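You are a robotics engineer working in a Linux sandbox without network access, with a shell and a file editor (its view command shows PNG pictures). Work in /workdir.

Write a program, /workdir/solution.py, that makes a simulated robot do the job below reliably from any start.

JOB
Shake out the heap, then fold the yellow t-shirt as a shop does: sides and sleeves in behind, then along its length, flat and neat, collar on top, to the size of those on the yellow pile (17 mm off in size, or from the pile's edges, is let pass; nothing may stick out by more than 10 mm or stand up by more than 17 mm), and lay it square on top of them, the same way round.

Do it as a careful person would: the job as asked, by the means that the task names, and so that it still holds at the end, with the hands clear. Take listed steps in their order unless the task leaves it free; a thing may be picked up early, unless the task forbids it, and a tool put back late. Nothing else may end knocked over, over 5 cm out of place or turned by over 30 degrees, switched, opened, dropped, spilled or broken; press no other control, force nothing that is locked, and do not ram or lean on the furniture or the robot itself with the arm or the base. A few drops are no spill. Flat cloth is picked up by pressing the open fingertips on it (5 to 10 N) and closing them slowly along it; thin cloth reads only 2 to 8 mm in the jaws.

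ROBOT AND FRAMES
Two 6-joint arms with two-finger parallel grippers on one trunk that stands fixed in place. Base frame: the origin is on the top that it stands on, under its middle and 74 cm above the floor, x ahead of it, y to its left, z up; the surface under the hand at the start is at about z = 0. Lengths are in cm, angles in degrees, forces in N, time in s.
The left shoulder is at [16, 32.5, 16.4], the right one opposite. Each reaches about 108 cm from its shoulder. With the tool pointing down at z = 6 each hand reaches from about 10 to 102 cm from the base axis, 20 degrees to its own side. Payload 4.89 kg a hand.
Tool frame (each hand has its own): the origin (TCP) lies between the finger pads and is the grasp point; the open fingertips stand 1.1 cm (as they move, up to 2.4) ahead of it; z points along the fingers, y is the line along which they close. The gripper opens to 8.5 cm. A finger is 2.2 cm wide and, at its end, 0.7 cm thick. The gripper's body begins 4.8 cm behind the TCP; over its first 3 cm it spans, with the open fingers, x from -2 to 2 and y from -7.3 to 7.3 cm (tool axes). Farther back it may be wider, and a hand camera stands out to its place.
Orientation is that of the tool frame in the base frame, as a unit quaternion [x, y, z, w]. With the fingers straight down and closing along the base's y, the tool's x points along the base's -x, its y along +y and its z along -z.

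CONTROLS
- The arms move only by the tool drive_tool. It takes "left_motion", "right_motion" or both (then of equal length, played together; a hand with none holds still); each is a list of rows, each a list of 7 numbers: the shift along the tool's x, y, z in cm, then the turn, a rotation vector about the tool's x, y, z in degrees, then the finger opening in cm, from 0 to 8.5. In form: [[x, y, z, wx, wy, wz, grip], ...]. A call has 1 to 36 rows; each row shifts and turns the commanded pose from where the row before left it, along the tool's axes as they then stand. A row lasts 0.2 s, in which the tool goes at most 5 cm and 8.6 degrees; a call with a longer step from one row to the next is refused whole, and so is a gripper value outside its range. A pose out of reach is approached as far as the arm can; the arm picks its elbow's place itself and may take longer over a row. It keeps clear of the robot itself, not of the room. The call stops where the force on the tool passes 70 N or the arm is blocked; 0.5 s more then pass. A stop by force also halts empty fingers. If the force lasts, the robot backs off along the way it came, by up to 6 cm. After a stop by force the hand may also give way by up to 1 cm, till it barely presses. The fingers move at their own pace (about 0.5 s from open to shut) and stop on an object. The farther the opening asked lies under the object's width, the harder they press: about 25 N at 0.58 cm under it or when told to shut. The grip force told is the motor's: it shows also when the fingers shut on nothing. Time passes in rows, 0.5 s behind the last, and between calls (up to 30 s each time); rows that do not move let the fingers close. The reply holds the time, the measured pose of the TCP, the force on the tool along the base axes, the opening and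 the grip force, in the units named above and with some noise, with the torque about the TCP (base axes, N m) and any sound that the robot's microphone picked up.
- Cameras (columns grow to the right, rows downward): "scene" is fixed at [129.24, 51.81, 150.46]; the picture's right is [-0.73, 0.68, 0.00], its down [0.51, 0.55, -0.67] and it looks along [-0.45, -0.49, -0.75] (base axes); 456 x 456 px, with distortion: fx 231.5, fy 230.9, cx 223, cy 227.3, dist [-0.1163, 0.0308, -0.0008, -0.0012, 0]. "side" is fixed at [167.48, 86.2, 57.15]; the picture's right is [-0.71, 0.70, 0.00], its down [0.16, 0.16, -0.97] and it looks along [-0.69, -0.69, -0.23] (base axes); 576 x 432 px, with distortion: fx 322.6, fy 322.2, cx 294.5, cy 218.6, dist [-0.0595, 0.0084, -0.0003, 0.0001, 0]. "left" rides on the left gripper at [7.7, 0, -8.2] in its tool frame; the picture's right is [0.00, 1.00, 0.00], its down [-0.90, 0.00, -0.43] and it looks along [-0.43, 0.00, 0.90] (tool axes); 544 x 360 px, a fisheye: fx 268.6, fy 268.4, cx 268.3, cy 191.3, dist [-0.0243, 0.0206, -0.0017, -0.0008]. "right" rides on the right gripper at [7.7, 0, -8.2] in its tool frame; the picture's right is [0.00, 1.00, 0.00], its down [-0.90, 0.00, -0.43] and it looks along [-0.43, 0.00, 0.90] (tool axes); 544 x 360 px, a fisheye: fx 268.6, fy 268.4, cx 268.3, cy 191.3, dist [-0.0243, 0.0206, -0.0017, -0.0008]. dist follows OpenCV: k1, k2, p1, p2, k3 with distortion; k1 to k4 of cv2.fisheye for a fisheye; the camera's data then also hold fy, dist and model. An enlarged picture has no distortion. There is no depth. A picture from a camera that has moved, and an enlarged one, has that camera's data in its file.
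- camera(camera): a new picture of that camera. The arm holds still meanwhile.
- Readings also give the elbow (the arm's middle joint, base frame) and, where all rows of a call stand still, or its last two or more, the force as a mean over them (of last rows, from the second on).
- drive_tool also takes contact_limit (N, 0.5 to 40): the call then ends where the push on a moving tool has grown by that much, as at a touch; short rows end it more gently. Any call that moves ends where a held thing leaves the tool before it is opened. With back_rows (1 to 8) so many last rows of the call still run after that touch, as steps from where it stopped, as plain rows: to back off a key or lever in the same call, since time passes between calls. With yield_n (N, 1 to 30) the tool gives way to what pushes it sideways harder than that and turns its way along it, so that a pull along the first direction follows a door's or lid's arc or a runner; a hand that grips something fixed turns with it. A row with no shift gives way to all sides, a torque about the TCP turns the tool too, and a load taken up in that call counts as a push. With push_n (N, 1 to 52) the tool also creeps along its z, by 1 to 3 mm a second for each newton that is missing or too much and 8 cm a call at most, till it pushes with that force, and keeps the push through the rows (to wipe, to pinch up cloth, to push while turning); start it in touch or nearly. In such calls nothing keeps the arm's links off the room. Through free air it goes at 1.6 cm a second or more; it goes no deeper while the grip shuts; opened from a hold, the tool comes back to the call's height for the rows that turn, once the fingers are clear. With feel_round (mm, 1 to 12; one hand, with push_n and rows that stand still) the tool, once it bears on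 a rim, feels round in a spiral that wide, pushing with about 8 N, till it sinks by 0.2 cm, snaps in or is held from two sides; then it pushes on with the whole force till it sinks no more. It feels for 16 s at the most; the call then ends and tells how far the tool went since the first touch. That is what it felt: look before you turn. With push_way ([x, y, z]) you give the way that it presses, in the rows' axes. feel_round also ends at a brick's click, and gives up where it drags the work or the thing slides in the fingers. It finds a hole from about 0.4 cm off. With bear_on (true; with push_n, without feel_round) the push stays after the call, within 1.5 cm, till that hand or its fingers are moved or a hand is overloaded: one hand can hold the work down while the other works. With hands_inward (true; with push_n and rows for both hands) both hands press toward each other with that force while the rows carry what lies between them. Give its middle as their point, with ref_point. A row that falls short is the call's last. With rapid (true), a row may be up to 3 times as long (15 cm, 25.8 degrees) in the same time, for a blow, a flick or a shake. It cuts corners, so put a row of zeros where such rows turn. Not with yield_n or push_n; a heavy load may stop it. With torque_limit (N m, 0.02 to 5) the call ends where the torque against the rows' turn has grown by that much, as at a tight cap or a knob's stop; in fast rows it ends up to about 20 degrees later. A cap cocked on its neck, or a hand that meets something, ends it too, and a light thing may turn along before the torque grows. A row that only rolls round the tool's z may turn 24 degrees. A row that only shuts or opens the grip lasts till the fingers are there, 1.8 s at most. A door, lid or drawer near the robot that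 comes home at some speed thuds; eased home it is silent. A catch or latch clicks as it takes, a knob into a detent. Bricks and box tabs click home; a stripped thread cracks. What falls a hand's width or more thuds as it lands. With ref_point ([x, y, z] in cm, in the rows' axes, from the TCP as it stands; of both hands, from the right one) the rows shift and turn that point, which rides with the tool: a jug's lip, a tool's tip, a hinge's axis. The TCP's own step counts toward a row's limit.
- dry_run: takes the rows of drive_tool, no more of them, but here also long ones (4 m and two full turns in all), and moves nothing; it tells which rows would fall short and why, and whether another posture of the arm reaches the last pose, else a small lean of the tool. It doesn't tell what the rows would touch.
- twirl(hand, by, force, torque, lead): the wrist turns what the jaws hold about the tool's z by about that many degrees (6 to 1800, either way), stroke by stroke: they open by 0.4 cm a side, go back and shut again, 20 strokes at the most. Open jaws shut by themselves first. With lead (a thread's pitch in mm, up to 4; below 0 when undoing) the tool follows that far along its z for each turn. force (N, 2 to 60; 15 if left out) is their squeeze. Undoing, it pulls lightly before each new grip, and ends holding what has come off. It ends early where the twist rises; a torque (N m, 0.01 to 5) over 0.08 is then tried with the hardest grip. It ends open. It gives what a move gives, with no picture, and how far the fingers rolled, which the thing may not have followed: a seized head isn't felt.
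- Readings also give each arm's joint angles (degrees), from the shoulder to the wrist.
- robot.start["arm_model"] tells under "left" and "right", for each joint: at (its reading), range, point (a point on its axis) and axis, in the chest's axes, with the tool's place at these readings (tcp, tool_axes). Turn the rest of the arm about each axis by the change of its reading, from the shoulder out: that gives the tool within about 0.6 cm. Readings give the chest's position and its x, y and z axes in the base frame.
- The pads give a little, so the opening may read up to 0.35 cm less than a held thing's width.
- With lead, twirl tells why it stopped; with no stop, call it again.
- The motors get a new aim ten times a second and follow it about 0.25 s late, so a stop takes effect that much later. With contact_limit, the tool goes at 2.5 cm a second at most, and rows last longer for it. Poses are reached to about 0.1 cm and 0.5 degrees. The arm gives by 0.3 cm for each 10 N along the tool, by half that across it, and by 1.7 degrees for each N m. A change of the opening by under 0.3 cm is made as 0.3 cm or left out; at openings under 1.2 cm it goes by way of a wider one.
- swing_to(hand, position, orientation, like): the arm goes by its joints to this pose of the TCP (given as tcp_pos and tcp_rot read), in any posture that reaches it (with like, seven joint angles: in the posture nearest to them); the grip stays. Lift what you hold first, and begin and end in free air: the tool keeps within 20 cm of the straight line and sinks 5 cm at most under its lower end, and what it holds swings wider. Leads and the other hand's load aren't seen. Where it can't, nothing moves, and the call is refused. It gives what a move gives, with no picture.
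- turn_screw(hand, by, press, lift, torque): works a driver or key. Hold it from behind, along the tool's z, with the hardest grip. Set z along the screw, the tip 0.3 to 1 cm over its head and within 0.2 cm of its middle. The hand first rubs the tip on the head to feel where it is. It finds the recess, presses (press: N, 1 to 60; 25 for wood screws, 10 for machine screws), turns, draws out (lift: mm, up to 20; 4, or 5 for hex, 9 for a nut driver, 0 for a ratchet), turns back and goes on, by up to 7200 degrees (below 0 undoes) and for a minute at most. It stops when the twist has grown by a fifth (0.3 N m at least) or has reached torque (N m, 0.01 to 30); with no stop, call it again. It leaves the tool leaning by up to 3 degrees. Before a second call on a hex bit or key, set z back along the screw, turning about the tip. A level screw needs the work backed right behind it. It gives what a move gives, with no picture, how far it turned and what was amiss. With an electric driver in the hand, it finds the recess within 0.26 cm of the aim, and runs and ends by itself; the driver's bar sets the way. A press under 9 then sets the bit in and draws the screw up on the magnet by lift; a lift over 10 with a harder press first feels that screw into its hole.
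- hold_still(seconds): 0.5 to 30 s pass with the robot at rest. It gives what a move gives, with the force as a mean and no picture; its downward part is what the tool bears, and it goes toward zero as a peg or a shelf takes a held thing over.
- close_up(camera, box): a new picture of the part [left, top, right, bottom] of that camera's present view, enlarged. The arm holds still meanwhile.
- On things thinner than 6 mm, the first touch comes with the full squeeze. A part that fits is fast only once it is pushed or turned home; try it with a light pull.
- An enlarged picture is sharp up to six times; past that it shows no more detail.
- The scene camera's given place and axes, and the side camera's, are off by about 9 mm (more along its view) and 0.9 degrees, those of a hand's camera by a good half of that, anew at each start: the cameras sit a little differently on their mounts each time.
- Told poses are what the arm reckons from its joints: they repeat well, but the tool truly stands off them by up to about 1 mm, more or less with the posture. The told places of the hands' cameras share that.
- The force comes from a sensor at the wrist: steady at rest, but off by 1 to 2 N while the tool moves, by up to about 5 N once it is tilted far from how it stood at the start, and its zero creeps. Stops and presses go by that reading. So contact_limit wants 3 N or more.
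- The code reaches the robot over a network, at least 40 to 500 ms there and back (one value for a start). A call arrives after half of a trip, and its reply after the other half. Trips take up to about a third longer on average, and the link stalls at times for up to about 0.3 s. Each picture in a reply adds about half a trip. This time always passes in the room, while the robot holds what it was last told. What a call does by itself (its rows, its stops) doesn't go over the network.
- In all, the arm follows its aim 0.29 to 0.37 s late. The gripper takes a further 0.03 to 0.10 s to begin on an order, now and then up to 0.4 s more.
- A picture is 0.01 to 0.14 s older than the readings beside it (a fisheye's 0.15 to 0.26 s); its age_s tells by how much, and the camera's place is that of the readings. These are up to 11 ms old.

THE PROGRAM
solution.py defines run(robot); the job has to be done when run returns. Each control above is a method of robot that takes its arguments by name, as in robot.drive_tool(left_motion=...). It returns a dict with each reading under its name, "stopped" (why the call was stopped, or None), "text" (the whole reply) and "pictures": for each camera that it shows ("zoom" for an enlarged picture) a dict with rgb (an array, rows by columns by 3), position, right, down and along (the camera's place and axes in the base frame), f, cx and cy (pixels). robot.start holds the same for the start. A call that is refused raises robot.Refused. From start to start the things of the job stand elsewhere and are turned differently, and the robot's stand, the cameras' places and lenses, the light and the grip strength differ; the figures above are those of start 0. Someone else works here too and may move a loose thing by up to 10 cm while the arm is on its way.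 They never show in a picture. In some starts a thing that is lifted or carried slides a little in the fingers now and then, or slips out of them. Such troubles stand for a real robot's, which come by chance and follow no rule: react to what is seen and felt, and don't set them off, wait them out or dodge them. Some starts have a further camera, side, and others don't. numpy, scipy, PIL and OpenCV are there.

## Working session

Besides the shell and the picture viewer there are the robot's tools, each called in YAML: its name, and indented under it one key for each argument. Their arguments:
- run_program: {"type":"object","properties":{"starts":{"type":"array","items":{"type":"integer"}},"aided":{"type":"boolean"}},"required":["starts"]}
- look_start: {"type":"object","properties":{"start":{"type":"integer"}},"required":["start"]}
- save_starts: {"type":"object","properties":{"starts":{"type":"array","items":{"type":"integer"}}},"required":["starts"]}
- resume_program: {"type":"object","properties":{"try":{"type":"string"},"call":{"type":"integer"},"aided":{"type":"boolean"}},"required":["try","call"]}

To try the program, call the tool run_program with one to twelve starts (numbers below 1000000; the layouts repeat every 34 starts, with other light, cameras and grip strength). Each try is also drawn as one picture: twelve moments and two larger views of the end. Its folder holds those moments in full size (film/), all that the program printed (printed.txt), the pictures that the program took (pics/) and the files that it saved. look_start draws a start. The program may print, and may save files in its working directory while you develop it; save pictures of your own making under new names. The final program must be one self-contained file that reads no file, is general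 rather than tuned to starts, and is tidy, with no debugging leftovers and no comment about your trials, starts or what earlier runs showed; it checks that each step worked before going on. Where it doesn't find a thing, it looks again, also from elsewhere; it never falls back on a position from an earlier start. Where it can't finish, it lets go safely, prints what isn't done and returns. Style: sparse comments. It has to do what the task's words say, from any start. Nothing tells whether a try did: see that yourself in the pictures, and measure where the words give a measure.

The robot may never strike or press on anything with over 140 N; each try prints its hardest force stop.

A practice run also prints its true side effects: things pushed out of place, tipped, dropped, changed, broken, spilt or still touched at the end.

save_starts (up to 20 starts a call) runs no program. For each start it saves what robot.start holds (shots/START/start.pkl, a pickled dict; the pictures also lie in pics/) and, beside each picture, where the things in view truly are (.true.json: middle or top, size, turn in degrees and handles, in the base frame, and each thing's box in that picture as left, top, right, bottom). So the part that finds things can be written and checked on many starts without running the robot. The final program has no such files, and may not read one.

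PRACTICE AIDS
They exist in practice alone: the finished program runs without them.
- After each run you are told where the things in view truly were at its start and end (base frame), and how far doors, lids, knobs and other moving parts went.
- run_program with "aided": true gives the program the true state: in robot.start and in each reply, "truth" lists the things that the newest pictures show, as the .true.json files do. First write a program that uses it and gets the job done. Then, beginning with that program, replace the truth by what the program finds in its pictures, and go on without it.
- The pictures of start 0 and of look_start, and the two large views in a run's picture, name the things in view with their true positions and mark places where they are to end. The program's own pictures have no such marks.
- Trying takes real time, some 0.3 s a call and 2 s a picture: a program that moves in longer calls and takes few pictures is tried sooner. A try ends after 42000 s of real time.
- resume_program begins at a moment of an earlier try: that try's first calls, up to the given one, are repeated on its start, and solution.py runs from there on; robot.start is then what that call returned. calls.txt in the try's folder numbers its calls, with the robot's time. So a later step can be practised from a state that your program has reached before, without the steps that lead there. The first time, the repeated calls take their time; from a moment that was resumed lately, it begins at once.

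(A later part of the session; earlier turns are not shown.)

```bash
cd /workdir; python3 -c "
import pickle,json,glob
for i in range(34):
    s=pickle.load(open(f'shots/{i}/start.pkl','rb'))
    print(i,list(s['pictures']),s['left_tcp_pos'],s['right_tcp_pos'],s['chest position'],s['pictures']['scene']['position'],s['pictures']['scene']['rgb'].shape,s['pictures']['scene']['f'])
    t=json.load(open(f'shots/{i}/pics/000_scene.true.json'))
    if isinstance(t,dict): t=t.get('things',t)
    for o in t: print('    ',{k:v for k,v in o.items() if k!='box'})
"
```

```text
0 ['scene', 'right', 'left', 'side'] [40.53, 59.0, 28.28] [38.51, 5.25, 33.98] [-0.0, -0.0, 16.39] [129.24  51.81 150.46] (456, 456, 3) 231.5
     {'name': 'yellow t-shirt', 'centre': [12.5, 18.5, 3.2], 'corners': [[9.0, 29.2, 0.4], [7.6, 6.8, 0.8], [16.4, 8.4, 0.2], [14.6, 30.5, 0.4]], 'top_z': 11.1, 'own_corners': [[6.6, 23.7, 0.1], [12.4, 19.3, 0.1], [9.1, 8.0, 0.1], [14.1, 27.8, 0.1]], 'lies_open': 0.21, 'neck': [16.9, 11.0, 0.5]}
     {'name': 'folded yellow t-shirt', 'centre': [33.2, 38.7, 3.9], 'size': [18.9, 22.9, 2.1], 'yaw': 39.0, 'tilt': 0, 'foot_top_z': [2.9, 5.0]}
     {'name': 'folded yellow t-shirt', 'centre': [34.0, 39.5, 1.8], 'size': [18.9, 22.9, 2.1], 'yaw': 37.0, 'tilt': 0, 'foot_top_z': [0.6, 3.0]}
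     {'name': 'stock board', 'centre': [33.4, 38.9, 0.4], 'size': [21.0, 25.5, 0.8], 'yaw': 38.0, 'tilt': 0, 'foot_top_z': [0.0, 0.8]}
1 ['scene', 'right', 'left', 'side'] [39.63, 48.76, 28.27] [38.61, 4.91, 32.32] [-0.02, 0.01, 16.39] [225.41 -55.18 152.1 ] (456, 456, 3) 208.9
     {'name': 'yellow t-shirt', 'centre': [10.8, 17.6, 3.2], 'corners': [[7.0, 27.7, 0.2], [8.8, 5.6, 0.4], [14.3, 6.8, 0.4], [15.8, 29.3, 0.8]], 'top_z': 11.1, 'own_corners': [[16.7, 12.3, 0.1], [11.0, 16.8, 0.1], [14.3, 28.0, 0.1], [9.2, 8.3, 0.1]], 'lies_open': 0.2, 'neck': [6.5, 25.1, 0.5]}
     {'name': 'folded yellow t-shirt', 'centre': [41.6, 32.8, 3.9], 'size': [18.9, 22.9, 2.1], 'yaw': 76.0, 'tilt': 0, 'foot_top_z': [2.9, 5.0]}
     {'name': 'folded yellow t-shirt', 'centre': [42.0, 33.6, 1.8], 'size': [18.9, 22.9, 2.1], 'yaw': 74.0, 'tilt': 0, 'foot_top_z': [0.6, 3.0]}
     {'name': 'stock board', 'centre': [41.7, 33.1, 0.4], 'size': [21.0, 25.5, 0.8], 'yaw': 75.0, 'tilt': 0, 'foot_top_z': [0.0, 0.8]}
2 ['scene', 'right', 'left', 'side'] [56.05, 2.54, 30.29] [50.98, -50.48, 27.3] [-0.0, 0.0, 16.39] [ -61.28 -163.11   75.25] (456, 456, 3) 208.9
     {'name': 'yellow t-shirt', 'centre': [34.8, -10.1, 3.2], 'corners': [[44.6, -14.5, 0.2], [27.7, -0.1, 0.4], [24.7, -5.0, 0.4], [39.6, -21.8, 0.8]], 'top_z': 11.1, 'own_corners': [[26.9, -10.5, 0.1], [34.1, -9.6, 0.1], [39.7, -19.9, 0.1], [29.3, -2.4, 0.1]], 'lies_open': 0.2, 'neck': [43.2, -12.3, 0.5]}
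     {'name': 'folded yellow t-shirt', 'centre': [33.4, -47.1, 3.9], 'size': [18.9, 22.9, 2.1], 'yaw': -90.0, 'tilt': 0, 'foot_top_z': [2.9, 5.0]}
     {'name': 'folded yellow t-shirt', 'centre': [33.6, -47.7, 1.8], 'size': [18.9, 22.9, 2.1], 'yaw': -91.0, 'tilt': 0, 'foot_top_z': [0.6, 3.0]}
     {'name': 'stock board', 'centre': [33.5, -47.4, 0.4], 'size': [21.0, 25.5, 0.8], 'yaw': -90.0, 'tilt': 0, 'foot_top_z': [0.0, 0.8]}
     {'name': 'fern print tea towel', 'centre': [51.4, 32.2, 2.9], 'corners': [[59.8, 30.9, 0.3], [57.4, 41.6, 0.1], [40.6, 35.4, 0.1], [51.5, 20.2, 0.1]], 'top_z': 10.7, 'own_corners': [[40.6, 35.4, 0.1], [48.2, 25.8, 0.1], [54.9, 26.1, 0.1], [49.9, 41.2, 0.1]], 'lies_open': 0.22}
3 ['scene', 'right', 'left', 'side'] [52.05, 57.85, 37.07] [38.76, 2.24, 32.25] [0.0, -0.0, 16.42] [237.06  30.45 155.62] (456, 456, 3) 261.3
     {'name': 'yellow t-shirt', 'centre': [10.8, 17.6, 3.2], 'corners': [[7.0, 27.7, 0.2], [8.8, 5.6, 0.4], [14.3, 6.8, 0.4], [15.8, 29.3, 0.8]], 'top_z': 11.1, 'own_corners': [[16.7, 12.3, 0.1], [11.0, 16.8, 0.1], [14.3, 28.0, 0.1], [9.2, 8.3, 0.1]], 'lies_open': 0.2, 'neck': [6.5, 25.1, 0.5]}
     {'name': 'folded yellow t-shirt', 'centre': [34.2, 44.1, 3.9], 'size': [18.9, 22.9, 2.1], 'yaw': 33.0, 'tilt': 0, 'foot_top_z': [2.9, 5.0]}
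     {'name': 'folded yellow t-shirt', 'centre': [35.0, 44.7, 1.8], 'size': [18.9, 22.9, 2.1], 'yaw': 31.0, 'tilt': 0, 'foot_top_z': [0.6, 3.0]}
     {'name': 'stock board', 'centre': [34.5, 44.2, 0.4], 'size': [21.0, 25.5, 0.8], 'yaw': 32.0, 'tilt': 0, 'foot_top_z': [0.0, 0.8]}
4 ['scene', 'right', 'left', 'side'] [41.19, 59.6, 29.37] [38.6, 4.29, 30.0] [0.01, -0.0, 16.39] [-124.63  -66.7   126.92] (456, 456, 3) 202.9
     {'name': 'yellow t-shirt', 'centre': [10.8, 17.6, 3.2], 'corners': [[7.0, 27.7, 0.2], [8.8, 5.6, 0.4], [14.3, 6.8, 0.4], [15.8, 29.3, 0.8]], 'top_z': 11.1, 'own_corners': [[16.7, 12.3, 0.1], [11.0, 16.8, 0.1], [14.3, 28.0, 0.1], [9.2, 8.3, 0.1]], 'lies_open': 0.2, 'neck': [6.5, 25.1, 0.5]}
     {'name': 'folded yellow t-shirt', 'centre': [34.4, 38.4, 3.9], 'size': [18.9, 22.9, 2.1], 'yaw': 60.0, 'tilt': 0, 'foot_top_z': [2.9, 5.0]}
     {'name': 'folded yellow t-shirt', 'centre': [34.2, 38.7, 1.8], 'size': [18.9, 22.9, 2.1], 'yaw': 59.0, 'tilt': 0, 'foot_top_z': [0.6, 3.0]}
     {'name': 'stock board', 'centre': [34.6, 38.7, 0.4], 'size': [21.0, 25.5, 0.8], 'yaw': 60.0, 'tilt': 0, 'foot_top_z': [0.0, 0.8]}
5 ['scene', 'right', 'left', 'side'] [40.34, 44.93, 35.8] [38.8, 2.05, 36.4] [0.01, -0.01, 16.39] [195.79   8.96 138.07] (456, 456, 3) 215.4
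     {'name': 'yellow t-shirt', 'centre': [10.8, 17.6, 3.2], 'corners': [[7.0, 27.7, 0.2], [8.8, 5.6, 0.4], [14.3, 6.8, 0.4], [15.8, 29.3, 0.8]], 'top_z': 11.1, 'own_corners': [[16.7, 12.3, 0.1], [11.0, 16.8, 0.1], [14.3, 28.0, 0.1], [9.2, 8.3, 0.1]], 'lies_open': 0.2, 'neck': [6.5, 25.1, 0.5]}
     {'name': 'folded yellow t-shirt', 'centre': [31.2, 42.3, 3.9], 'size': [18.9, 22.9, 2.1], 'yaw': 55.0, 'tilt': 0, 'foot_top_z': [2.9, 5.0]}
     {'name': 'folded yellow t-shirt', 'centre': [30.8, 42.5, 1.8], 'size': [18.9, 22.9, 2.1], 'yaw': 53.0, 'tilt': 0, 'foot_top_z': [0.6, 3.0]}
     {'name': 'stock board', 'centre': [31.3, 42.6, 0.4], 'size': [21.0, 25.5, 0.8], 'yaw': 54.0, 'tilt': 0, 'foot_top_z': [0.0, 0.8]}
6 ['scene', 'right', 'left', 'side'] [41.11, 51.82, 34.39] [47.48, 0.67, 28.58] [0.01, -0.01, 16.41] [231.99 -29.83 134.33] (456, 456, 3) 204.9
     {'name': 'yellow t-shirt', 'centre': [10.8, 17.6, 3.2], 'corners': [[7.0, 27.7, 0.2], [8.8, 5.6, 0.4], [14.3, 6.8, 0.4], [15.8, 29.3, 0.8]], 'top_z': 11.1, 'own_corners': [[16.7, 12.3, 0.1], [11.0, 16.8, 0.1], [14.3, 28.0, 0.1], [9.2, 8.3, 0.1]], 'lies_open': 0.2, 'neck': [6.5, 25.1, 0.5]}
     {'name': 'folded yellow t-shirt', 'centre': [34.6, 43.2, 3.9], 'size': [18.9, 22.9, 2.1], 'yaw': 31.0, 'tilt': 0, 'foot_top_z': [2.9, 5.0]}
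     {'name': 'folded yellow t-shirt', 'centre': [35.3, 43.8, 1.8], 'size': [18.9, 22.9, 2.1], 'yaw': 30.0, 'tilt': 0, 'foot_top_z': [0.6, 3.0]}
     {'name': 'stock board', 'centre': [34.8, 43.4, 0.4], 'size': [21.0, 25.5, 0.8], 'yaw': 31.0, 'tilt': 0, 'foot_top_z': [0.0, 0.8]}
7 ['scene', 'right', 'left', 'side'] [43.94, 55.4, 30.62] [46.49, 9.39, 31.45] [-0.01, -0.01, 16.39] [150.87  56.83 133.19] (456, 456, 3) 239.7
     {'name': 'yellow t-shirt', 'centre': [10.8, 17.6, 3.2], 'corners': [[7.0, 27.7, 0.2], [8.8, 5.6, 0.4], [14.3, 6.8, 0.4], [15.8, 29.3, 0.8]], 'top_z': 11.1, 'own_corners': [[16.7, 12.3, 0.1], [11.0, 16.8, 0.1], [14.3, 28.0, 0.1], [9.2, 8.3, 0.1]], 'lies_open': 0.2, 'neck': [6.5, 25.1, 0.5]}
     {'name': 'folded yellow t-shirt', 'centre': [41.6, 36.9, 3.9], 'size': [18.9, 22.9, 2.1], 'yaw': 33.0, 'tilt': 0, 'foot_top_z': [2.9, 5.0]}
     {'name': 'folded yellow t-shirt', 'centre': [42.3, 37.5, 1.8], 'size': [18.9, 22.9, 2.1], 'yaw': 31.0, 'tilt': 0, 'foot_top_z': [0.6, 3.0]}
     {'name': 'stock board', 'centre': [41.8, 37.1, 0.4], 'size': [21.0, 25.5, 0.8], 'yaw': 32.0, 'tilt': 0, 'foot_top_z': [0.0, 0.8]}
8 ['scene', 'right', 'left', 'side'] [40.34, 46.45, 36.44] [38.55, 4.71, 34.66] [0.0, 0.01, 16.4] [198.18  12.98 133.03] (456, 456, 3) 214.7
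     {'name': 'yellow t-shirt', 'centre': [10.8, 17.6, 3.2], 'corners': [[7.0, 27.7, 0.2], [8.8, 5.6, 0.4], [14.3, 6.8, 0.4], [15.8, 29.3, 0.8]], 'top_z': 11.1, 'own_corners': [[16.7, 12.3, 0.1], [11.0, 16.8, 0.1], [14.3, 28.0, 0.1], [9.2, 8.3, 0.1]], 'lies_open': 0.2, 'neck': [6.5, 25.1, 0.5]}
     {'name': 'folded yellow t-shirt', 'centre': [39.8, 30.9, 3.9], 'size': [18.9, 22.9, 2.1], 'yaw': 79.0, 'tilt': 0, 'foot_top_z': [2.9, 5.0]}
     {'name': 'folded yellow t-shirt', 'centre': [40.2, 31.7, 1.8], 'size': [18.9, 22.9, 2.1], 'yaw': 78.0, 'tilt': 0, 'foot_top_z': [0.6, 3.0]}
     {'name': 'stock board', 'centre': [39.9, 31.2, 0.4], 'size': [21.0, 25.5, 0.8], 'yaw': 79.0, 'tilt': 0, 'foot_top_z': [0.0, 0.8]}
9 ['scene', 'right', 'left', 'side'] [54.43, 13.61, 33.09] [58.62, -49.06, 34.2] [0.0, -0.0, 16.39] [100.75  38.3  121.69] (456, 456, 3) 228.3
     {'name': 'yellow t-shirt', 'centre': [44.8, -10.1, 3.2], 'corners': [[54.6, -14.5, 0.2], [37.7, -0.1, 0.4], [34.7, -5.0, 0.4], [49.6, -21.8, 0.8]], 'top_z': 11.1, 'own_corners': [[36.9, -10.5, 0.1], [44.1, -9.6, 0.1], [49.7, -19.9, 0.1], [39.3, -2.4, 0.1]], 'lies_open': 0.2, 'neck': [53.2, -12.3, 0.5]}
     {'name': 'folded yellow t-shirt', 'centre': [42.3, -44.8, 3.9], 'size': [18.9, 22.9, 2.1], 'yaw': -58.0, 'tilt': 0, 'foot_top_z': [2.9, 5.0]}
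     {'name': 'fern print tea towel', 'centre': [61.4, 32.2, 2.9], 'corners': [[69.8, 30.9, 0.3], [67.4, 41.6, 0.1], [50.6, 35.4, 0.1], [61.5, 20.1, 0.1]], 'top_z': 10.7, 'own_corners': [[50.6, 35.4, 0.1], [58.2, 25.8, 0.1], [64.9, 26.1, 0.1], [59.9, 41.2, 0.1]], 'lies_open': 0.22}
     {'name': 'folded yellow t-shirt', 'centre': [42.6, -45.5, 1.8], 'size': [18.9, 22.9, 2.1], 'yaw': -60.0, 'tilt': 0, 'foot_top_z': [0.6, 3.0]}
     {'name': 'stock board', 'centre': [42.5, -45.0, 0.4], 'size': [21.0, 25.5, 0.8], 'yaw': -59.0, 'tilt': 0, 'foot_top_z': [0.0, 0.8]}
10 ['scene', 'right', 'left', 'side'] [41.55, 54.97, 35.31] [38.68, 4.07, 33.95] [-0.0, -0.01, 16.39] [219.02   6.56 124.29] (456, 456, 3) 205.6
     {'name': 'yellow t-shirt', 'centre': [10.8, 17.6, 3.2], 'corners': [[7.0, 27.7, 0.2], [8.8, 5.6, 0.4], [14.3, 6.8, 0.4], [15.8, 29.3, 0.8]], 'top_z': 11.1, 'own_corners': [[16.7, 12.3, 0.1], [11.0, 16.8, 0.1], [14.3, 28.0, 0.1], [9.2, 8.3, 0.1]], 'lies_open': 0.2, 'neck': [6.5, 25.1, 0.5]}
     {'name': 'folded yellow t-shirt', 'centre': [42.1, 32.1, 3.9], 'size': [18.9, 22.9, 2.1], 'yaw': 47.0, 'tilt': 0, 'foot_top_z': [2.9, 5.0]}
     {'name': 'folded yellow t-shirt', 'centre': [42.2, 32.7, 1.8], 'size': [18.9, 22.9, 2.1], 'yaw': 46.0, 'tilt': 0, 'foot_top_z': [0.6, 3.0]}
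     {'name': 'stock board', 'centre': [42.3, 32.4, 0.4], 'size': [21.0, 25.5, 0.8], 'yaw': 46.0, 'tilt': 0, 'foot_top_z': [0.0, 0.8]}
11 ['scene', 'right', 'left', 'side'] [55.67, 7.33, 29.43] [47.03, -45.82, 30.87] [0.0, 0.0, 16.39] [-220.56  200.89  122.4 ] (456, 456, 3) 264.8
     {'name': 'yellow t-shirt', 'centre': [34.8, -10.1, 3.2], 'corners': [[44.6, -14.5, 0.2], [27.7, -0.1, 0.4], [24.7, -5.0, 0.4], [39.6, -21.8, 0.8]], 'top_z': 11.1, 'own_corners': [[26.9, -10.5, 0.1], [34.1, -9.6, 0.1], [39.7, -19.9, 0.1], [29.3, -2.4, 0.1]], 'lies_open': 0.2, 'neck': [43.2, -12.3, 0.5]}
     {'name': 'folded yellow t-shirt', 'centre': [34.0, -49.7, 3.9], 'size': [18.9, 22.9, 2.1], 'yaw': -85.0, 'tilt': 0, 'foot_top_z': [2.9, 5.0]}
     {'name': 'folded yellow t-shirt', 'centre': [34.4, -49.9, 1.8], 'size': [18.9, 22.9, 2.1], 'yaw': -87.0, 'tilt': 0, 'foot_top_z': [0.6, 3.0]}
     {'name': 'stock board', 'centre': [34.0, -50.0, 0.4], 'size': [21.0, 25.5, 0.8], 'yaw': -86.0, 'tilt': 0, 'foot_top_z': [0.0, 0.8]}
     {'name': 'fern print tea towel', 'centre': [51.4, 32.2, 2.9], 'corners': [[59.8, 30.9, 0.3], [57.4, 41.6, 0.1], [40.6, 35.4, 0.1], [51.5, 20.2, 0.1]], 'top_z': 10.7, 'own_corners': [[40.6, 35.4, 0.1], [48.2, 25.8, 0.1], [54.9, 26.1, 0.1], [49.9, 41.2, 0.1]], 'lies_open': 0.22}
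12 ['scene', 'right', 'left', 'side'] [40.59, 54.27, 29.25] [47.38, 2.46, 29.91] [0.01, 0.01, 16.38] [-309.51  -19.97  154.38] (456, 456, 3) 228.4
     {'name': 'yellow t-shirt', 'centre': [4.3, 15.7, 3.2], 'corners': [[15.1, 19.3, 0.4], [-7.3, 20.7, 0.8], [-5.8, 11.9, 0.2], [16.3, 13.7, 0.4]], 'top_z': 11.1, 'own_corners': [[9.6, 21.7, 0.1], [5.1, 15.9, 0.1], [-6.1, 19.2, 0.1], [13.6, 14.2, 0.1]], 'lies_open': 0.21, 'neck': [-3.2, 11.4, 0.5]}
     {'name': 'folded yellow t-shirt', 'centre': [22.3, -8.0, 3.9], 'size': [18.9, 22.9, 2.1], 'yaw': -49.0, 'tilt': 0, 'foot_top_z': [2.9, 5.0]}
     {'name': 'folded yellow t-shirt', 'centre': [23.0, -8.6, 1.8], 'size': [18.9, 22.9, 2.1], 'yaw': -50.0, 'tilt': 0, 'foot_top_z': [0.6, 3.0]}
     {'name': 'stock board', 'centre': [22.5, -8.3, 0.4], 'size': [21.0, 25.5, 0.8], 'yaw': -49.0, 'tilt': 0, 'foot_top_z': [0.0, 0.8]}
13 ['scene', 'right', 'left', 'side'] [39.12, 53.53, 31.79] [56.06, 1.6, 30.74] [0.0, 0.01, 16.4] [-102.46 -179.05  149.6 ] (456, 456, 3) 198.4
     {'name': 'yellow t-shirt', 'centre': [10.8, 17.6, 3.2], 'corners': [[7.0, 27.7, 0.2], [8.8, 5.6, 0.4], [14.3, 6.8, 0.4], [15.7, 29.3, 0.8]], 'top_z': 11.1, 'own_corners': [[16.7, 12.3, 0.1], [11.0, 16.8, 0.1], [14.2, 28.0, 0.1], [9.2, 8.3, 0.1]], 'lies_open': 0.2, 'neck': [6.4, 25.1, 0.5]}
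     {'name': 'folded yellow t-shirt', 'centre': [34.6, 38.0, 3.9], 'size': [18.9, 22.9, 2.1], 'yaw': 31.0, 'tilt': 0, 'foot_top_z': [2.9, 5.0]}
     {'name': 'folded yellow t-shirt', 'centre': [35.2, 38.4, 1.8], 'size': [18.9, 22.9, 2.1], 'yaw': 29.0, 'tilt': 0, 'foot_top_z': [0.6, 3.0]}
     {'name': 'stock board', 'centre': [34.8, 38.1, 0.4], 'size': [21.0, 25.5, 0.8], 'yaw': 30.0, 'tilt': 0, 'foot_top_z': [0.0, 0.8]}
14 ['scene', 'right', 'left', 'side'] [59.72, 1.64, 29.75] [54.32, -46.82, 34.72] [-0.01, -0.0, 16.4] [-225.5   187.28  133.88] (456, 456, 3) 228.6
     {'name': 'yellow t-shirt', 'centre': [34.2, -11.9, 3.2], 'corners': [[44.3, -17.0, 0.4], [29.4, -0.2, 0.8], [24.4, -7.5, 0.2], [41.3, -21.9, 0.4]], 'top_z': 11.1, 'own_corners': [[42.1, -11.5, 0.1], [34.9, -12.4, 0.1], [29.3, -2.1, 0.1], [39.7, -19.6, 0.1]], 'lies_open': 0.21, 'neck': [25.8, -9.7, 0.5]}
     {'name': 'folded yellow t-shirt', 'centre': [35.7, -50.1, 3.9], 'size': [18.9, 22.9, 2.1], 'yaw': -66.0, 'tilt': 0, 'foot_top_z': [2.9, 5.0]}
     {'name': 'folded yellow t-shirt', 'centre': [36.0, -50.7, 1.8], 'size': [18.9, 22.9, 2.1], 'yaw': -68.0, 'tilt': 0, 'foot_top_z': [0.6, 3.0]}
     {'name': 'stock board', 'centre': [35.8, -50.4, 0.4], 'size': [21.0, 25.5, 0.8], 'yaw': -67.0, 'tilt': 0, 'foot_top_z': [0.0, 0.8]}
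     {'name': 'fern print tea towel', 'centre': [51.4, 32.2, 2.9], 'corners': [[59.8, 30.9, 0.3], [57.4, 41.6, 0.1], [40.6, 35.4, 0.1], [51.5, 20.2, 0.1]], 'top_z': 10.7, 'own_corners': [[40.6, 35.4, 0.1], [48.2, 25.8, 0.1], [54.9, 26.1, 0.1], [49.9, 41.2, 0.1]], 'lies_open': 0.22}
15 ['scene', 'right', 'left', 'side'] [53.97, 56.92, 26.44] [46.79, 7.97, 35.62] [0.01, 0.01, 16.42] [  47.91 -179.67   81.76] (456, 456, 3) 259.5
     {'name': 'yellow t-shirt', 'centre': [4.3, 15.8, 3.2], 'corners': [[15.1, 19.3, 0.4], [-7.3, 20.7, 0.8], [-5.8, 11.9, 0.2], [16.3, 13.7, 0.4]], 'top_z': 11.1, 'own_corners': [[9.6, 21.7, 0.1], [5.1, 15.9, 0.1], [-6.1, 19.2, 0.1], [13.6, 14.2, 0.1]], 'lies_open': 0.21, 'neck': [-3.2, 11.4, 0.5]}
     {'name': 'folded yellow t-shirt', 'centre': [28.2, -13.3, 3.9], 'size': [18.9, 22.9, 2.1], 'yaw': -52.0, 'tilt': 0, 'foot_top_z': [2.9, 5.0]}
     {'name': 'folded yellow t-shirt', 'centre': [29.0, -14.2, 1.8], 'size': [18.9, 22.9, 2.1], 'yaw': -54.0, 'tilt': 0, 'foot_top_z': [0.6, 3.0]}
16 ['scene', 'right', 'left', 'side'] [47.48, 0.77, 27.24] [45.02, -33.53, 37.0] [0.01, -0.0, 16.4] [-198.42  188.04  154.19] (456, 456, 3) 249.6
< truncated lines 85-95 >
....1]], 'top_z': 10.7, 'own_corners': [[50.6, 35.4, 0.1], [58.2, 25.8, 0.1], [64.9, 26.1, 0.1], [59.9, 41.2, 0.1]], 'lies_open': 0.22}
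18 ['scene', 'right', 'left', 'side'] [44.58, 60.97, 30.18] [38.12, 7.17, 37.25] [0.02, 0.02, 16.41] [274.14 -11.59  35.92] (456, 456, 3) 209.8
     {'name': 'yellow t-shirt', 'centre': [10.8, 17.6, 3.2], 'corners': [[7.0, 27.7, 0.2], [8.8, 5.6, 0.4], [14.3, 6.8, 0.4], [15.8, 29.3, 0.8]], 'top_z': 11.1, 'own_corners': [[16.7, 12.3, 0.1], [11.0, 16.8, 0.1], [14.3, 28.0, 0.1], [9.2, 8.3, 0.1]], 'lies_open': 0.2, 'neck': [6.5, 25.1, 0.5]}
     {'name': 'folded yellow t-shirt', 'centre': [41.3, 35.6, 3.9], 'size': [18.9, 22.9, 2.1], 'yaw': 62.0, 'tilt': 0, 'foot_top_z': [2.9, 5.0]}
     {'name': 'folded yellow t-shirt', 'centre': [41.2, 36.0, 1.8], 'size': [18.9, 22.9, 2.1], 'yaw': 61.0, 'tilt': 0, 'foot_top_z': [0.6, 3.0]}
     {'name': 'stock board', 'centre': [41.5, 35.9, 0.4], 'size': [21.0, 25.5, 0.8], 'yaw': 61.0, 'tilt': 0, 'foot_top_z': [0.0, 0.8]}
19 ['scene', 'right', 'left', 'side'] [55.19, 9.93, 27.61] [47.62, -35.74, 34.74] [0.0, -0.01, 16.42] [ 47.44 172.82 132.37] (456, 456, 3) 188.4
     {'name': 'yellow t-shirt', 'centre': [44.2, -11.9, 3.2], 'corners': [[54.3, -17.0, 0.4], [39.4, -0.2, 0.8], [34.4, -7.5, 0.2], [51.3, -21.9, 0.4]], 'top_z': 11.1, 'own_corners': [[52.1, -11.5, 0.1], [44.9, -12.4, 0.1], [39.3, -2.1, 0.1], [49.7, -19.6, 0.1]], 'lies_open': 0.21, 'neck': [35.8, -9.7, 0.5]}
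     {'name': 'folded yellow t-shirt', 'centre': [47.6, -46.6, 3.9], 'size': [18.9, 22.9, 2.1], 'yaw': -117.0, 'tilt': 0, 'foot_top_z': [2.9, 5.0]}
     {'name': 'fern print tea towel', 'centre': [61.4, 32.2, 2.9], 'corners': [[69.8, 30.9, 0.3], [67.4, 41.6, 0.1], [50.6, 35.4, 0.1], [61.5, 20.2, 0.1]], 'top_z': 10.7, 'own_corners': [[50.6, 35.4, 0.1], [58.2, 25.8, 0.1], [64.9, 26.1, 0.1], [59.9, 41.2, 0.1]], 'lies_open': 0.22}
     {'name': 'folded yellow t-shirt', 'centre': [47.3, -46.6, 1.8], 'size': [18.9, 22.9, 2.1], 'yaw': -119.0, 'tilt': 0, 'foot_top_z': [0.6, 3.0]}
     {'name': 'stock board', 'centre': [47.5, -46.8, 0.4], 'size': [21.0, 25.5, 0.8], 'yaw': -118.0, 'tilt': 0, 'foot_top_z': [0.0, 0.8]}
20 ['scene', 'right', 'left', 'side'] [44.01, 56.06, 29.77] [38.56, 4.88, 32.8] [-0.0, -0.0, 16.41] [-102.09  174.83  151.23] (456, 456, 3) 192.5
     {'name': 'yellow t-shirt', 'centre': [-3.6, 24.6, 3.2], 'corners': [[6.5, 28.4, 0.2], [-15.7, 26.6, 0.4], [-14.4, 21.0, 0.4], [8.0, 19.6, 0.8]], 'top_z': 11.1, 'own_corners': [[-8.9, 18.6, 0.1], [-4.4, 24.4, 0.1], [6.8, 21.1, 0.1], [-12.9, 26.1, 0.1]], 'lies_open': 0.2, 'neck': [3.9, 28.9, 0.5]}
     {'name': 'folded yellow t-shirt', 'centre': [17.5, -7.4, 3.9], 'size': [18.9, 22.9, 2.1], 'yaw': -45.0, 'tilt': 0, 'foot_top_z': [2.9, 5.0]}
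     {'name': 'folded yellow t-shirt', 'centre': [18.0, -7.7, 1.8], 'size': [18.9, 22.9, 2.1], 'yaw': -46.0, 'tilt': 0, 'foot_top_z': [0.6, 3.0]}
     {'name': 'stock board', 'centre': [17.7, -7.6, 0.4], 'size': [21.0, 25.5, 0.8], 'yaw': -45.0, 'tilt': 0, 'foot_top_z': [0.0, 0.8]}
21 ['scene', 'right', 'left', 'side'] [54.95, 11.3, 27.31] [55.97, -36.14, 33.56] [-0.0, -0.01, 16.4] [176.18 112.76 120.89] (456, 456, 3) 340.8
     {'name': 'yellow t-shirt', 'centre': [44.2, -11.9, 3.2], 'corners': [[54.3, -17.0, 0.4], [39.4, -0.2, 0.8], [34.4, -7.5, 0.2], [51.3, -21.9, 0.4]], 'top_z': 11.1, 'own_corners': [[52.1, -11.5, 0.1], [44.9, -12.4, 0.1], [39.3, -2.1, 0.1], [49.7, -19.6, 0.1]], 'lies_open': 0.21, 'neck': [35.8, -9.7, 0.5]}
     {'name': 'fern print tea towel', 'centre': [61.4, 32.2, 2.9], 'corners': [[69.8, 30.9, 0.3], [67.4, 41.6, 0.1], [50.6, 35.4, 0.1], [61.5, 20.2, 0.1]], 'top_z': 10.7, 'own_corners': [[50.6, 35.4, 0.1], [58.2, 25.8, 0.1], [64.9, 26.1, 0.1], [59.9, 41.2, 0.1]], 'lies_open': 0.22}
     {'name': 'folded yellow t-shirt', 'centre': [42.7, -46.8, 3.9], 'size': [18.9, 22.9, 2.1], 'yaw': -71.0, 'tilt': 0, 'foot_top_z': [2.9, 5.0]}
     {'name': 'folded yellow t-shirt', 'centre': [43.1, -47.1, 1.8], 'size': [18.9, 22.9, 2.1], 'yaw': -72.0, 'tilt': 0, 'foot_top_z': [0.6, 3.0]}
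     {'name': 'stock board', 'centre': [42.8, -47.1, 0.4], 'size': [21.0, 25.5, 0.8], 'yaw': -71.0, 'tilt': 0, 'foot_top_z': [0.0, 0.8]}
22 ['scene', 'right', 'left', 'side'] [44.21, 59.86, 26.98] [38.76, 2.67, 36.33] [-0.01, 0.02, 16.4] [261.04  -8.89  76.39] (456, 456, 3) 207.9
     {'name': 'yellow t-shirt', 'centre': [10.8, 17.6, 3.2], 'corners': [[7.0, 27.7, 0.2], [8.8, 5.6, 0.4], [14.3, 6.8, 0.4], [15.8, 29.3, 0.8]], 'top_z': 11.1, 'own_corners': [[16.7, 12.3, 0.1], [11.0, 16.8, 0.1], [14.3, 28.0, 0.1], [9.2, 8.3, 0.1]], 'lies_open': 0.2, 'neck': [6.5, 25.1, 0.5]}
     {'name': 'folded yellow t-shirt', 'centre': [35.5, 41.9, 3.9], 'size': [18.9, 22.9, 2.1], 'yaw': 49.0, 'tilt': 0, 'foot_top_z': [2.9, 5.0]}
     {'name': 'folded yellow t-shirt', 'centre': [35.4, 42.4, 1.8], 'size': [18.9, 22.9, 2.1], 'yaw': 47.0, 'tilt': 0, 'foot_top_z': [0.6, 3.0]}
     {'name': 'stock board', 'centre': [35.7, 42.1, 0.4], 'size': [21.0, 25.5, 0.8], 'yaw': 48.0, 'tilt': 0, 'foot_top_z': [0.0, 0.8]}
23 ['scene', 'right', 'left', 'side'] [36.6, 55.08, 26.78] [38.75, 2.38, 35.19] [0.01, 0.0, 16.39] [175.67  18.41 151.65] (456, 456, 3) 213.3
     {'name': 'yellow t-shirt', 'centre': [10.8, 17.6, 3.2], 'corners': [[7.0, 27.7, 0.2], [8.8, 5.6, 0.4], [14.3, 6.8, 0.4], [15.8, 29.3, 0.8]], 'top_z': 11.1, 'own_corners': [[16.7, 12.3, 0.1], [11.0, 16.8, 0.1], [14.3, 28.0, 0.1], [9.2, 8.3, 0.1]], 'lies_open': 0.2, 'neck': [6.5, 25.1, 0.5]}
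     {'name': 'folded yellow t-shirt', 'centre': [38.8, 36.9, 3.9], 'size': [18.9, 22.9, 2.1], 'yaw': 33.0, 'tilt': 0, 'foot_top_z': [2.9, 5.0]}
     {'name': 'folded yellow t-shirt', 'centre': [39.6, 37.6, 1.8], 'size': [18.9, 22.9, 2.1], 'yaw': 32.0, 'tilt': 0, 'foot_top_z': [0.6, 3.0]}
     {'name': 'stock board', 'centre': [39.1, 37.1, 0.4], 'size': [21.0, 25.5, 0.8], 'yaw': 33.0, 'tilt': 0, 'foot_top_z': [0.0, 0.8]}
24 ['scene', 'right', 'left', 'side'] [45.13, 51.69, 28.39] [38.74, 2.74, 35.71] [0.0, 0.02, 16.4] [128.73  66.58 130.59] (456, 456, 3) 249.2
     {'name': 'yellow t-shirt', 'centre': [10.8, 17.6, 3.2], 'corners': [[7.0, 27.7, 0.2], [8.8, 5.6, 0.4], [14.3, 6.8, 0.4], [15.8, 29.3, 0.8]], 'top_z': 11.1, 'own_corners': [[16.7, 12.3, 0.1], [11.0, 16.8, 0.1], [14.3, 28.0, 0.1], [9.2, 8.3, 0.1]], 'lies_open': 0.2, 'neck': [6.5, 25.1, 0.5]}
     {'name': 'folded yellow t-shirt', 'centre': [38.3, 40.6, 3.9], 'size': [18.9, 22.9, 2.1], 'yaw': 20.0, 'tilt': 0, 'foot_top_z': [2.9, 5.0]}
     {'name': 'folded yellow t-shirt', 'centre': [38.6, 40.4, 1.8], 'size': [18.9, 22.9, 2.1], 'yaw': 19.0, 'tilt': 0, 'foot_top_z': [0.6, 3.0]}
     {'name': 'stock board', 'centre': [38.6, 40.7, 0.4], 'size': [21.0, 25.5, 0.8], 'yaw': 19.0, 'tilt': 0, 'foot_top_z': [0.0, 0.8]}
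25 ['scene', 'right', 'left', 'side'] [55.22, 9.83, 32.15] [60.37, -50.68, 33.6] [0.0, -0.01, 16.38] [-211.67 -113.93  120.32] (456, 456, 3) 208.5
     {'name': 'yellow t-shirt', 'centre': [34.8, -10.1, 3.2], 'corners': [[44.6, -14.5, 0.2], [27.7, -0.1, 0.4], [24.7, -5.0, 0.4], [39.6, -21.8, 0.8]], 'top_z': 11.1, 'own_corners': [[26.9, -10.5, 0.1], [34.1, -9.6, 0.1], [39.7, -19.9, 0.1], [29.3, -2.4, 0.1]], 'lies_open': 0.2, 'neck': [43.2, -12.3, 0.5]}
     {'name': 'fern print tea towel', 'centre': [51.4, 32.2, 2.9], 'corners': [[59.8, 30.9, 0.3], [57.4, 41.6, 0.1], [40.6, 35.4, 0.1], [51.5, 20.2, 0.1]], 'top_z': 10.7, 'own_corners': [[40.6, 35.4, 0.1], [48.2, 25.8, 0.1], [54.9, 26.1, 0.1], [49.9, 41.2, 0.1]], 'lies_open': 0.22}
     {'name': 'folded yellow t-shirt', 'centre': [30.7, -48.8, 3.9], 'size': [18.9, 22.9, 2.1], 'yaw': -72.0, 'tilt': 0, 'foot_top_z': [2.9, 5.0]}
     {'name': 'folded yellow t-shirt', 'centre': [31.0, -49.0, 1.8], 'size': [18.9, 22.9, 2.1], 'yaw': -74.0, 'tilt': 0, 'foot_top_z': [0.6, 3.0]}
     {'name': 'stock board', 'centre': [30.8, -49.1, 0.4], 'size': [21.0, 25.5, 0.8], 'yaw': -73.0, 'tilt': 0, 'foot_top_z': [0.0, 0.8]}
26 ['scene', 'right', 'left', 'side'] [41.94, 57.8, 34.22] [47.44, 2.62, 31.91] [-0.01, 0.01, 16.4] [-158.58 -109.54  147.84] (456, 456, 3) 241.4
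     {'name': 'yellow t-shirt', 'centre': [10.8, 17.6, 3.2], 'corners': [[7.0, 27.7, 0.2], [8.8, 5.6, 0.4], [14.3, 6.8, 0.4], [15.8, 29.3, 0.8]], 'top_z': 11.1, 'own_corners': [[16.7, 12.3, 0.1], [11.0, 16.8, 0.1], [14.3, 28.0, 0.1], [9.2, 8.3, 0.1]], 'lies_open': 0.2, 'neck': [6.5, 25.1, 0.5]}
     {'name': 'folded yellow t-shirt', 'centre': [41.9, 32.4, 3.9], 'size': [18.9, 22.9, 2.1], 'yaw': 70.0, 'tilt': 0, 'foot_top_z': [2.9, 5.0]}
     {'name': 'folded yellow t-shirt', 'centre': [42.2, 33.1, 1.8], 'size': [18.9, 22.9, 2.1], 'yaw': 69.0, 'tilt': 0, 'foot_top_z': [0.6, 3.0]}
     {'name': 'stock board', 'centre': [42.0, 32.7, 0.4], 'size': [21.0, 25.5, 0.8], 'yaw': 69.0, 'tilt': 0, 'foot_top_z': [0.0, 0.8]}
27 ['scene', 'right', 'left', 'side'] [46.35, 62.04, 29.3] [47.45, 1.38, 27.06] [0.01, 0.01, 16.37] [166.88  46.98 141.68] (456, 456, 3) 228.9
     {'name': 'yellow t-shirt', 'centre': [10.8, 17.6, 3.2], 'corners': [[7.0, 27.7, 0.2], [8.8, 5.6, 0.4], [14.3, 6.8, 0.4], [15.8, 29.3, 0.8]], 'top_z': 11.1, 'own_corners': [[16.7, 12.3, 0.1], [11.0, 16.8, 0.1], [14.3, 28.0, 0.1], [9.2, 8.3, 0.1]], 'lies_open': 0.2, 'neck': [6.5, 25.1, 0.5]}
     {'name': 'folded yellow t-shirt', 'centre': [41.7, 33.2, 3.9], 'size': [18.9, 22.9, 2.1], 'yaw': 13.0, 'tilt': 0, 'foot_top_z': [2.9, 5.0]}
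     {'name': 'folded yellow t-shirt', 'centre': [42.0, 33.0, 1.8], 'size': [18.9, 22.9, 2.1], 'yaw': 11.0, 'tilt': 0, 'foot_top_z': [0.6, 3.0]}
     {'name': 'stock board', 'centre': [42.0, 33.3, 0.4], 'size': [21.0, 25.5, 0.8], 'yaw': 12.0, 'tilt': 0, 'foot_top_z': [0.0, 0.8]}
28 ['scene', 'right', 'left', 'side'] [41.83, 59.67, 30.97] [46.5, 9.18, 29.54] [-0.01, 0.01, 16.39] [-255.14  -28.05  140.01] (456, 456, 3) 195.9
     {'name': 'yellow t-shirt', 'centre': [14.8, 9.9, 3.2], 'corners': [[24.6, 5.5, 0.2], [7.7, 19.9, 0.4], [4.7, 15.0, 0.4], [19.6, -1.8, 0.8]], 'top_z': 11.1, 'own_corners': [[6.9, 9.5, 0.1], [14.1, 10.4, 0.1], [19.7, 0.1, 0.1], [9.3, 17.6, 0.1]], 'lies_open': 0.2, 'neck': [23.2, 7.7, 0.5]}
     {'name': 'fern print tea towel', 'centre': [31.4, 52.2, 2.9], 'corners': [[39.8, 50.9, 0.3], [37.4, 61.6, 0.1], [20.6, 55.4, 0.1], [31.5, 40.2, 0.1]], 'top_z': 10.7, 'own_corners': [[20.6, 55.4, 0.1], [28.2, 45.8, 0.1], [34.9, 46.1, 0.1], [29.9, 61.2, 0.1]], 'lies_open': 0.22}
29 ['scene', 'right', 'left', 'side'] [55.77, 5.85, 37.17] [55.07, -32.64, 34.51] [-0.01, -0.01, 16.41] [-221.85  -38.11  152.62] (456, 456, 3) 211.2
     {'name': 'yellow t-shirt', 'centre': [44.8, -10.1, 3.2], 'corners': [[54.6, -14.5, 0.2], [37.7, -0.1, 0.4], [34.7, -5.0, 0.4], [49.6, -21.8, 0.8]], 'top_z': 11.1, 'own_corners': [[36.9, -10.5, 0.1], [44.1, -9.6, 0.1], [49.7, -19.9, 0.1], [39.3, -2.4, 0.1]], 'lies_open': 0.2, 'neck': [53.2, -12.3, 0.5]}
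     {'name': 'folded yellow t-shirt', 'centre': [43.1, -48.0, 3.9], 'size': [18.9, 22.9, 2.1], 'yaw': -70.0, 'tilt': 0, 'foot_top_z': [2.9, 5.0]}
     {'name': 'folded yellow t-shirt', 'centre': [43.5, -48.4, 1.8], 'size': [18.9, 22.9, 2.1], 'yaw': -72.0, 'tilt': 0, 'foot_top_z': [0.6, 3.0]}
     {'name': 'stock board', 'centre': [43.3, -48.3, 0.4], 'size': [21.0, 25.5, 0.8], 'yaw': -71.0, 'tilt': 0, 'foot_top_z': [0.0, 0.8]}
     {'name': 'fern print tea towel', 'centre': [61.4, 32.2, 2.9], 'corners': [[69.8, 30.9, 0.3], [67.4, 41.6, 0.1], [50.6, 35.4, 0.1], [61.5, 20.1, 0.1]], 'top_z': 10.7, 'own_corners': [[50.6, 35.4, 0.1], [58.2, 25.8, 0.1], [64.9, 26.1, 0.1], [59.9, 41.2, 0.1]], 'lies_open': 0.22}
30 ['scene', 'right', 'left', 'side'] [43.83, 51.38, 27.69] [38.52, 5.08, 36.95] [-0.02, 0.01, 16.41] [117.26  77.74 117.5 ] (456, 456, 3) 265.1
     {'name': 'yellow t-shirt', 'centre': [10.8, 17.6, 3.2], 'corners': [[7.0, 27.7, 0.2], [8.8, 5.6, 0.4], [14.3, 6.8, 0.4], [15.8, 29.3, 0.8]], 'top_z': 11.1, 'own_corners': [[16.7, 12.3, 0.1], [11.0, 16.8, 0.1], [14.3, 28.0, 0.1], [9.2, 8.3, 0.1]], 'lies_open': 0.2, 'neck': [6.5, 25.1, 0.5]}
     {'name': 'folded yellow t-shirt', 'centre': [43.6, 34.8, 3.9], 'size': [18.9, 22.9, 2.1], 'yaw': 36.0, 'tilt': 0, 'foot_top_z': [2.9, 5.0]}
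     {'name': 'folded yellow t-shirt', 'centre': [44.5, 35.6, 1.8], 'size': [18.9, 22.9, 2.1], 'yaw': 34.0, 'tilt': 0, 'foot_top_z': [0.6, 3.0]}
     {'name': 'stock board', 'centre': [43.8, 35.0, 0.4], 'size': [21.0, 25.5, 0.8], 'yaw': 35.0, 'tilt': 0, 'foot_top_z': [0.0, 0.8]}
31 ['scene', 'right', 'left', 'side'] [47.29, 63.26, 29.49] [38.73, 3.13, 34.83] [-0.0, 0.0, 16.4] [195.81  46.89 117.53] (456, 456, 3) 217.8
     {'name': 'yellow t-shirt', 'centre': [12.5, 18.5, 3.2], 'corners': [[9.0, 29.2, 0.4], [7.6, 6.8, 0.8], [16.4, 8.4, 0.2], [14.6, 30.5, 0.4]], 'top_z': 11.1, 'own_corners': [[6.6, 23.7, 0.1], [12.4, 19.3, 0.1], [9.1, 8.0, 0.1], [14.1, 27.8, 0.1]], 'lies_open': 0.21, 'neck': [16.9, 11.0, 0.5]}
     {'name': 'folded yellow t-shirt', 'centre': [34.5, 43.0, 3.9], 'size': [18.9, 22.9, 2.1], 'yaw': 42.0, 'tilt': 0, 'foot_top_z': [2.9, 5.0]}
     {'name': 'folded yellow t-shirt', 'centre': [35.0, 43.7, 1.8], 'size': [18.9, 22.9, 2.1], 'yaw': 40.0, 'tilt': 0, 'foot_top_z': [0.6, 3.0]}
     {'name': 'stock board', 'centre': [34.7, 43.2, 0.4], 'size': [21.0, 25.5, 0.8], 'yaw': 41.0, 'tilt': 0, 'foot_top_z': [0.0, 0.8]}
32 ['scene', 'right', 'left', 'side'] [52.26, 56.01, 34.66] [38.86, 0.14, 35.83] [-0.0, 0.0, 16.42] [-258.29  178.38  148.05] (456, 456, 3) 197.8
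     {'name': 'yellow t-shirt', 'centre': [14.8, 9.9, 3.2], 'corners': [[24.6, 5.5, 0.2], [7.7, 19.9, 0.4], [4.7, 15.0, 0.4], [19.6, -1.8, 0.8]], 'top_z': 11.1, 'own_corners': [[6.9, 9.5, 0.1], [14.1, 10.4, 0.1], [19.7, 0.1, 0.1], [9.3, 17.6, 0.1]], 'lies_open': 0.2, 'neck': [23.2, 7.7, 0.5]}
     {'name': 'fern print tea towel', 'centre': [31.4, 52.2, 2.9], 'corners': [[39.8, 50.9, 0.3], [37.4, 61.6, 0.1], [20.6, 55.4, 0.1], [31.5, 40.2, 0.1]], 'top_z': 10.7, 'own_corners': [[20.6, 55.4, 0.1], [28.2, 45.8, 0.1], [34.9, 46.1, 0.1], [29.9, 61.2, 0.1]], 'lies_open': 0.22}
33 ['scene', 'right', 'left', 'side'] [39.22, 51.98, 32.37] [46.55, 9.0, 32.24] [-0.02, 0.0, 16.4] [234.24  -6.9  110.9 ] (456, 456, 3) 206.8
     {'name': 'yellow t-shirt', 'centre': [10.8, 17.6, 3.2], 'corners': [[7.0, 27.7, 0.2], [8.8, 5.6, 0.4], [14.3, 6.8, 0.4], [15.8, 29.3, 0.8]], 'top_z': 11.1, 'own_corners': [[16.7, 12.3, 0.1], [11.0, 16.8, 0.1], [14.3, 28.0, 0.1], [9.2, 8.3, 0.1]], 'lies_open': 0.2, 'neck': [6.5, 25.1, 0.5]}
     {'name': 'folded yellow t-shirt', 'centre': [39.1, 31.7, 3.9], 'size': [18.9, 22.9, 2.1], 'yaw': 68.0, 'tilt': 0, 'foot_top_z': [2.9, 5.0]}
     {'name': 'folded yellow t-shirt', 'centre': [39.3, 32.3, 1.8], 'size': [18.9, 22.9, 2.1], 'yaw': 66.0, 'tilt': 0, 'foot_top_z': [0.6, 3.0]}
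     {'name': 'stock board', 'centre': [39.2, 32.0, 0.4], 'size': [21.0, 25.5, 0.8], 'yaw': 67.0, 'tilt': 0, 'foot_top_z': [0.0, 0.8]}
```

```bash
cd /workdir; mkdir -p tools view; cat > tools/montage0.py <<'E'
import pickle,numpy as np,cv2,sys
def proj(p,P):
    d=np.asarray(P,float)-p['position']
    x=d@p['right'];y=d@p['down'];z=d@p['along']
    a,b=x/z,y/z
    k=p['dist'];r2=a*a+b*b
    s=1+k[0]*r2+k[1]*r2*r2
    return np.array([p['cx']+p['f']*a*s,p['cy']+p['fy']*b*s])
for cam in ['scene','side']:
  tiles=[]
  for i in range(34):
    s=pickle.load(open(f'shots/{i}/start.pkl','rb'))
    p=s['pictures'][cam]
    c=proj(p,[25,0,0]); dist=np.linalg.norm(p['position']-[25,0,0]); r=p['f']*100/dist
    M=np.array([[140/r,0,140-c[0]*140/r],[0,140/r,120-c[1]*140/r]])
    t=cv2.warpAffine(p['rgb'],M,(280,240),flags=cv2.INTER_CUBIC)
    cv2.putText(t,str(i),(3,18),0,0.7,(255,0,0),2)
    tiles.append(t)
  tiles+= [np.zeros_like(t)]*2
  im=np.vstack([np.hstack(tiles[r*6:r*6+6]) for r in range(6)])
  cv2.imwrite(f'view/m_{cam}.png',im[...,::-1])
E
python3 tools/montage0.py
```

```text
(no output)
```

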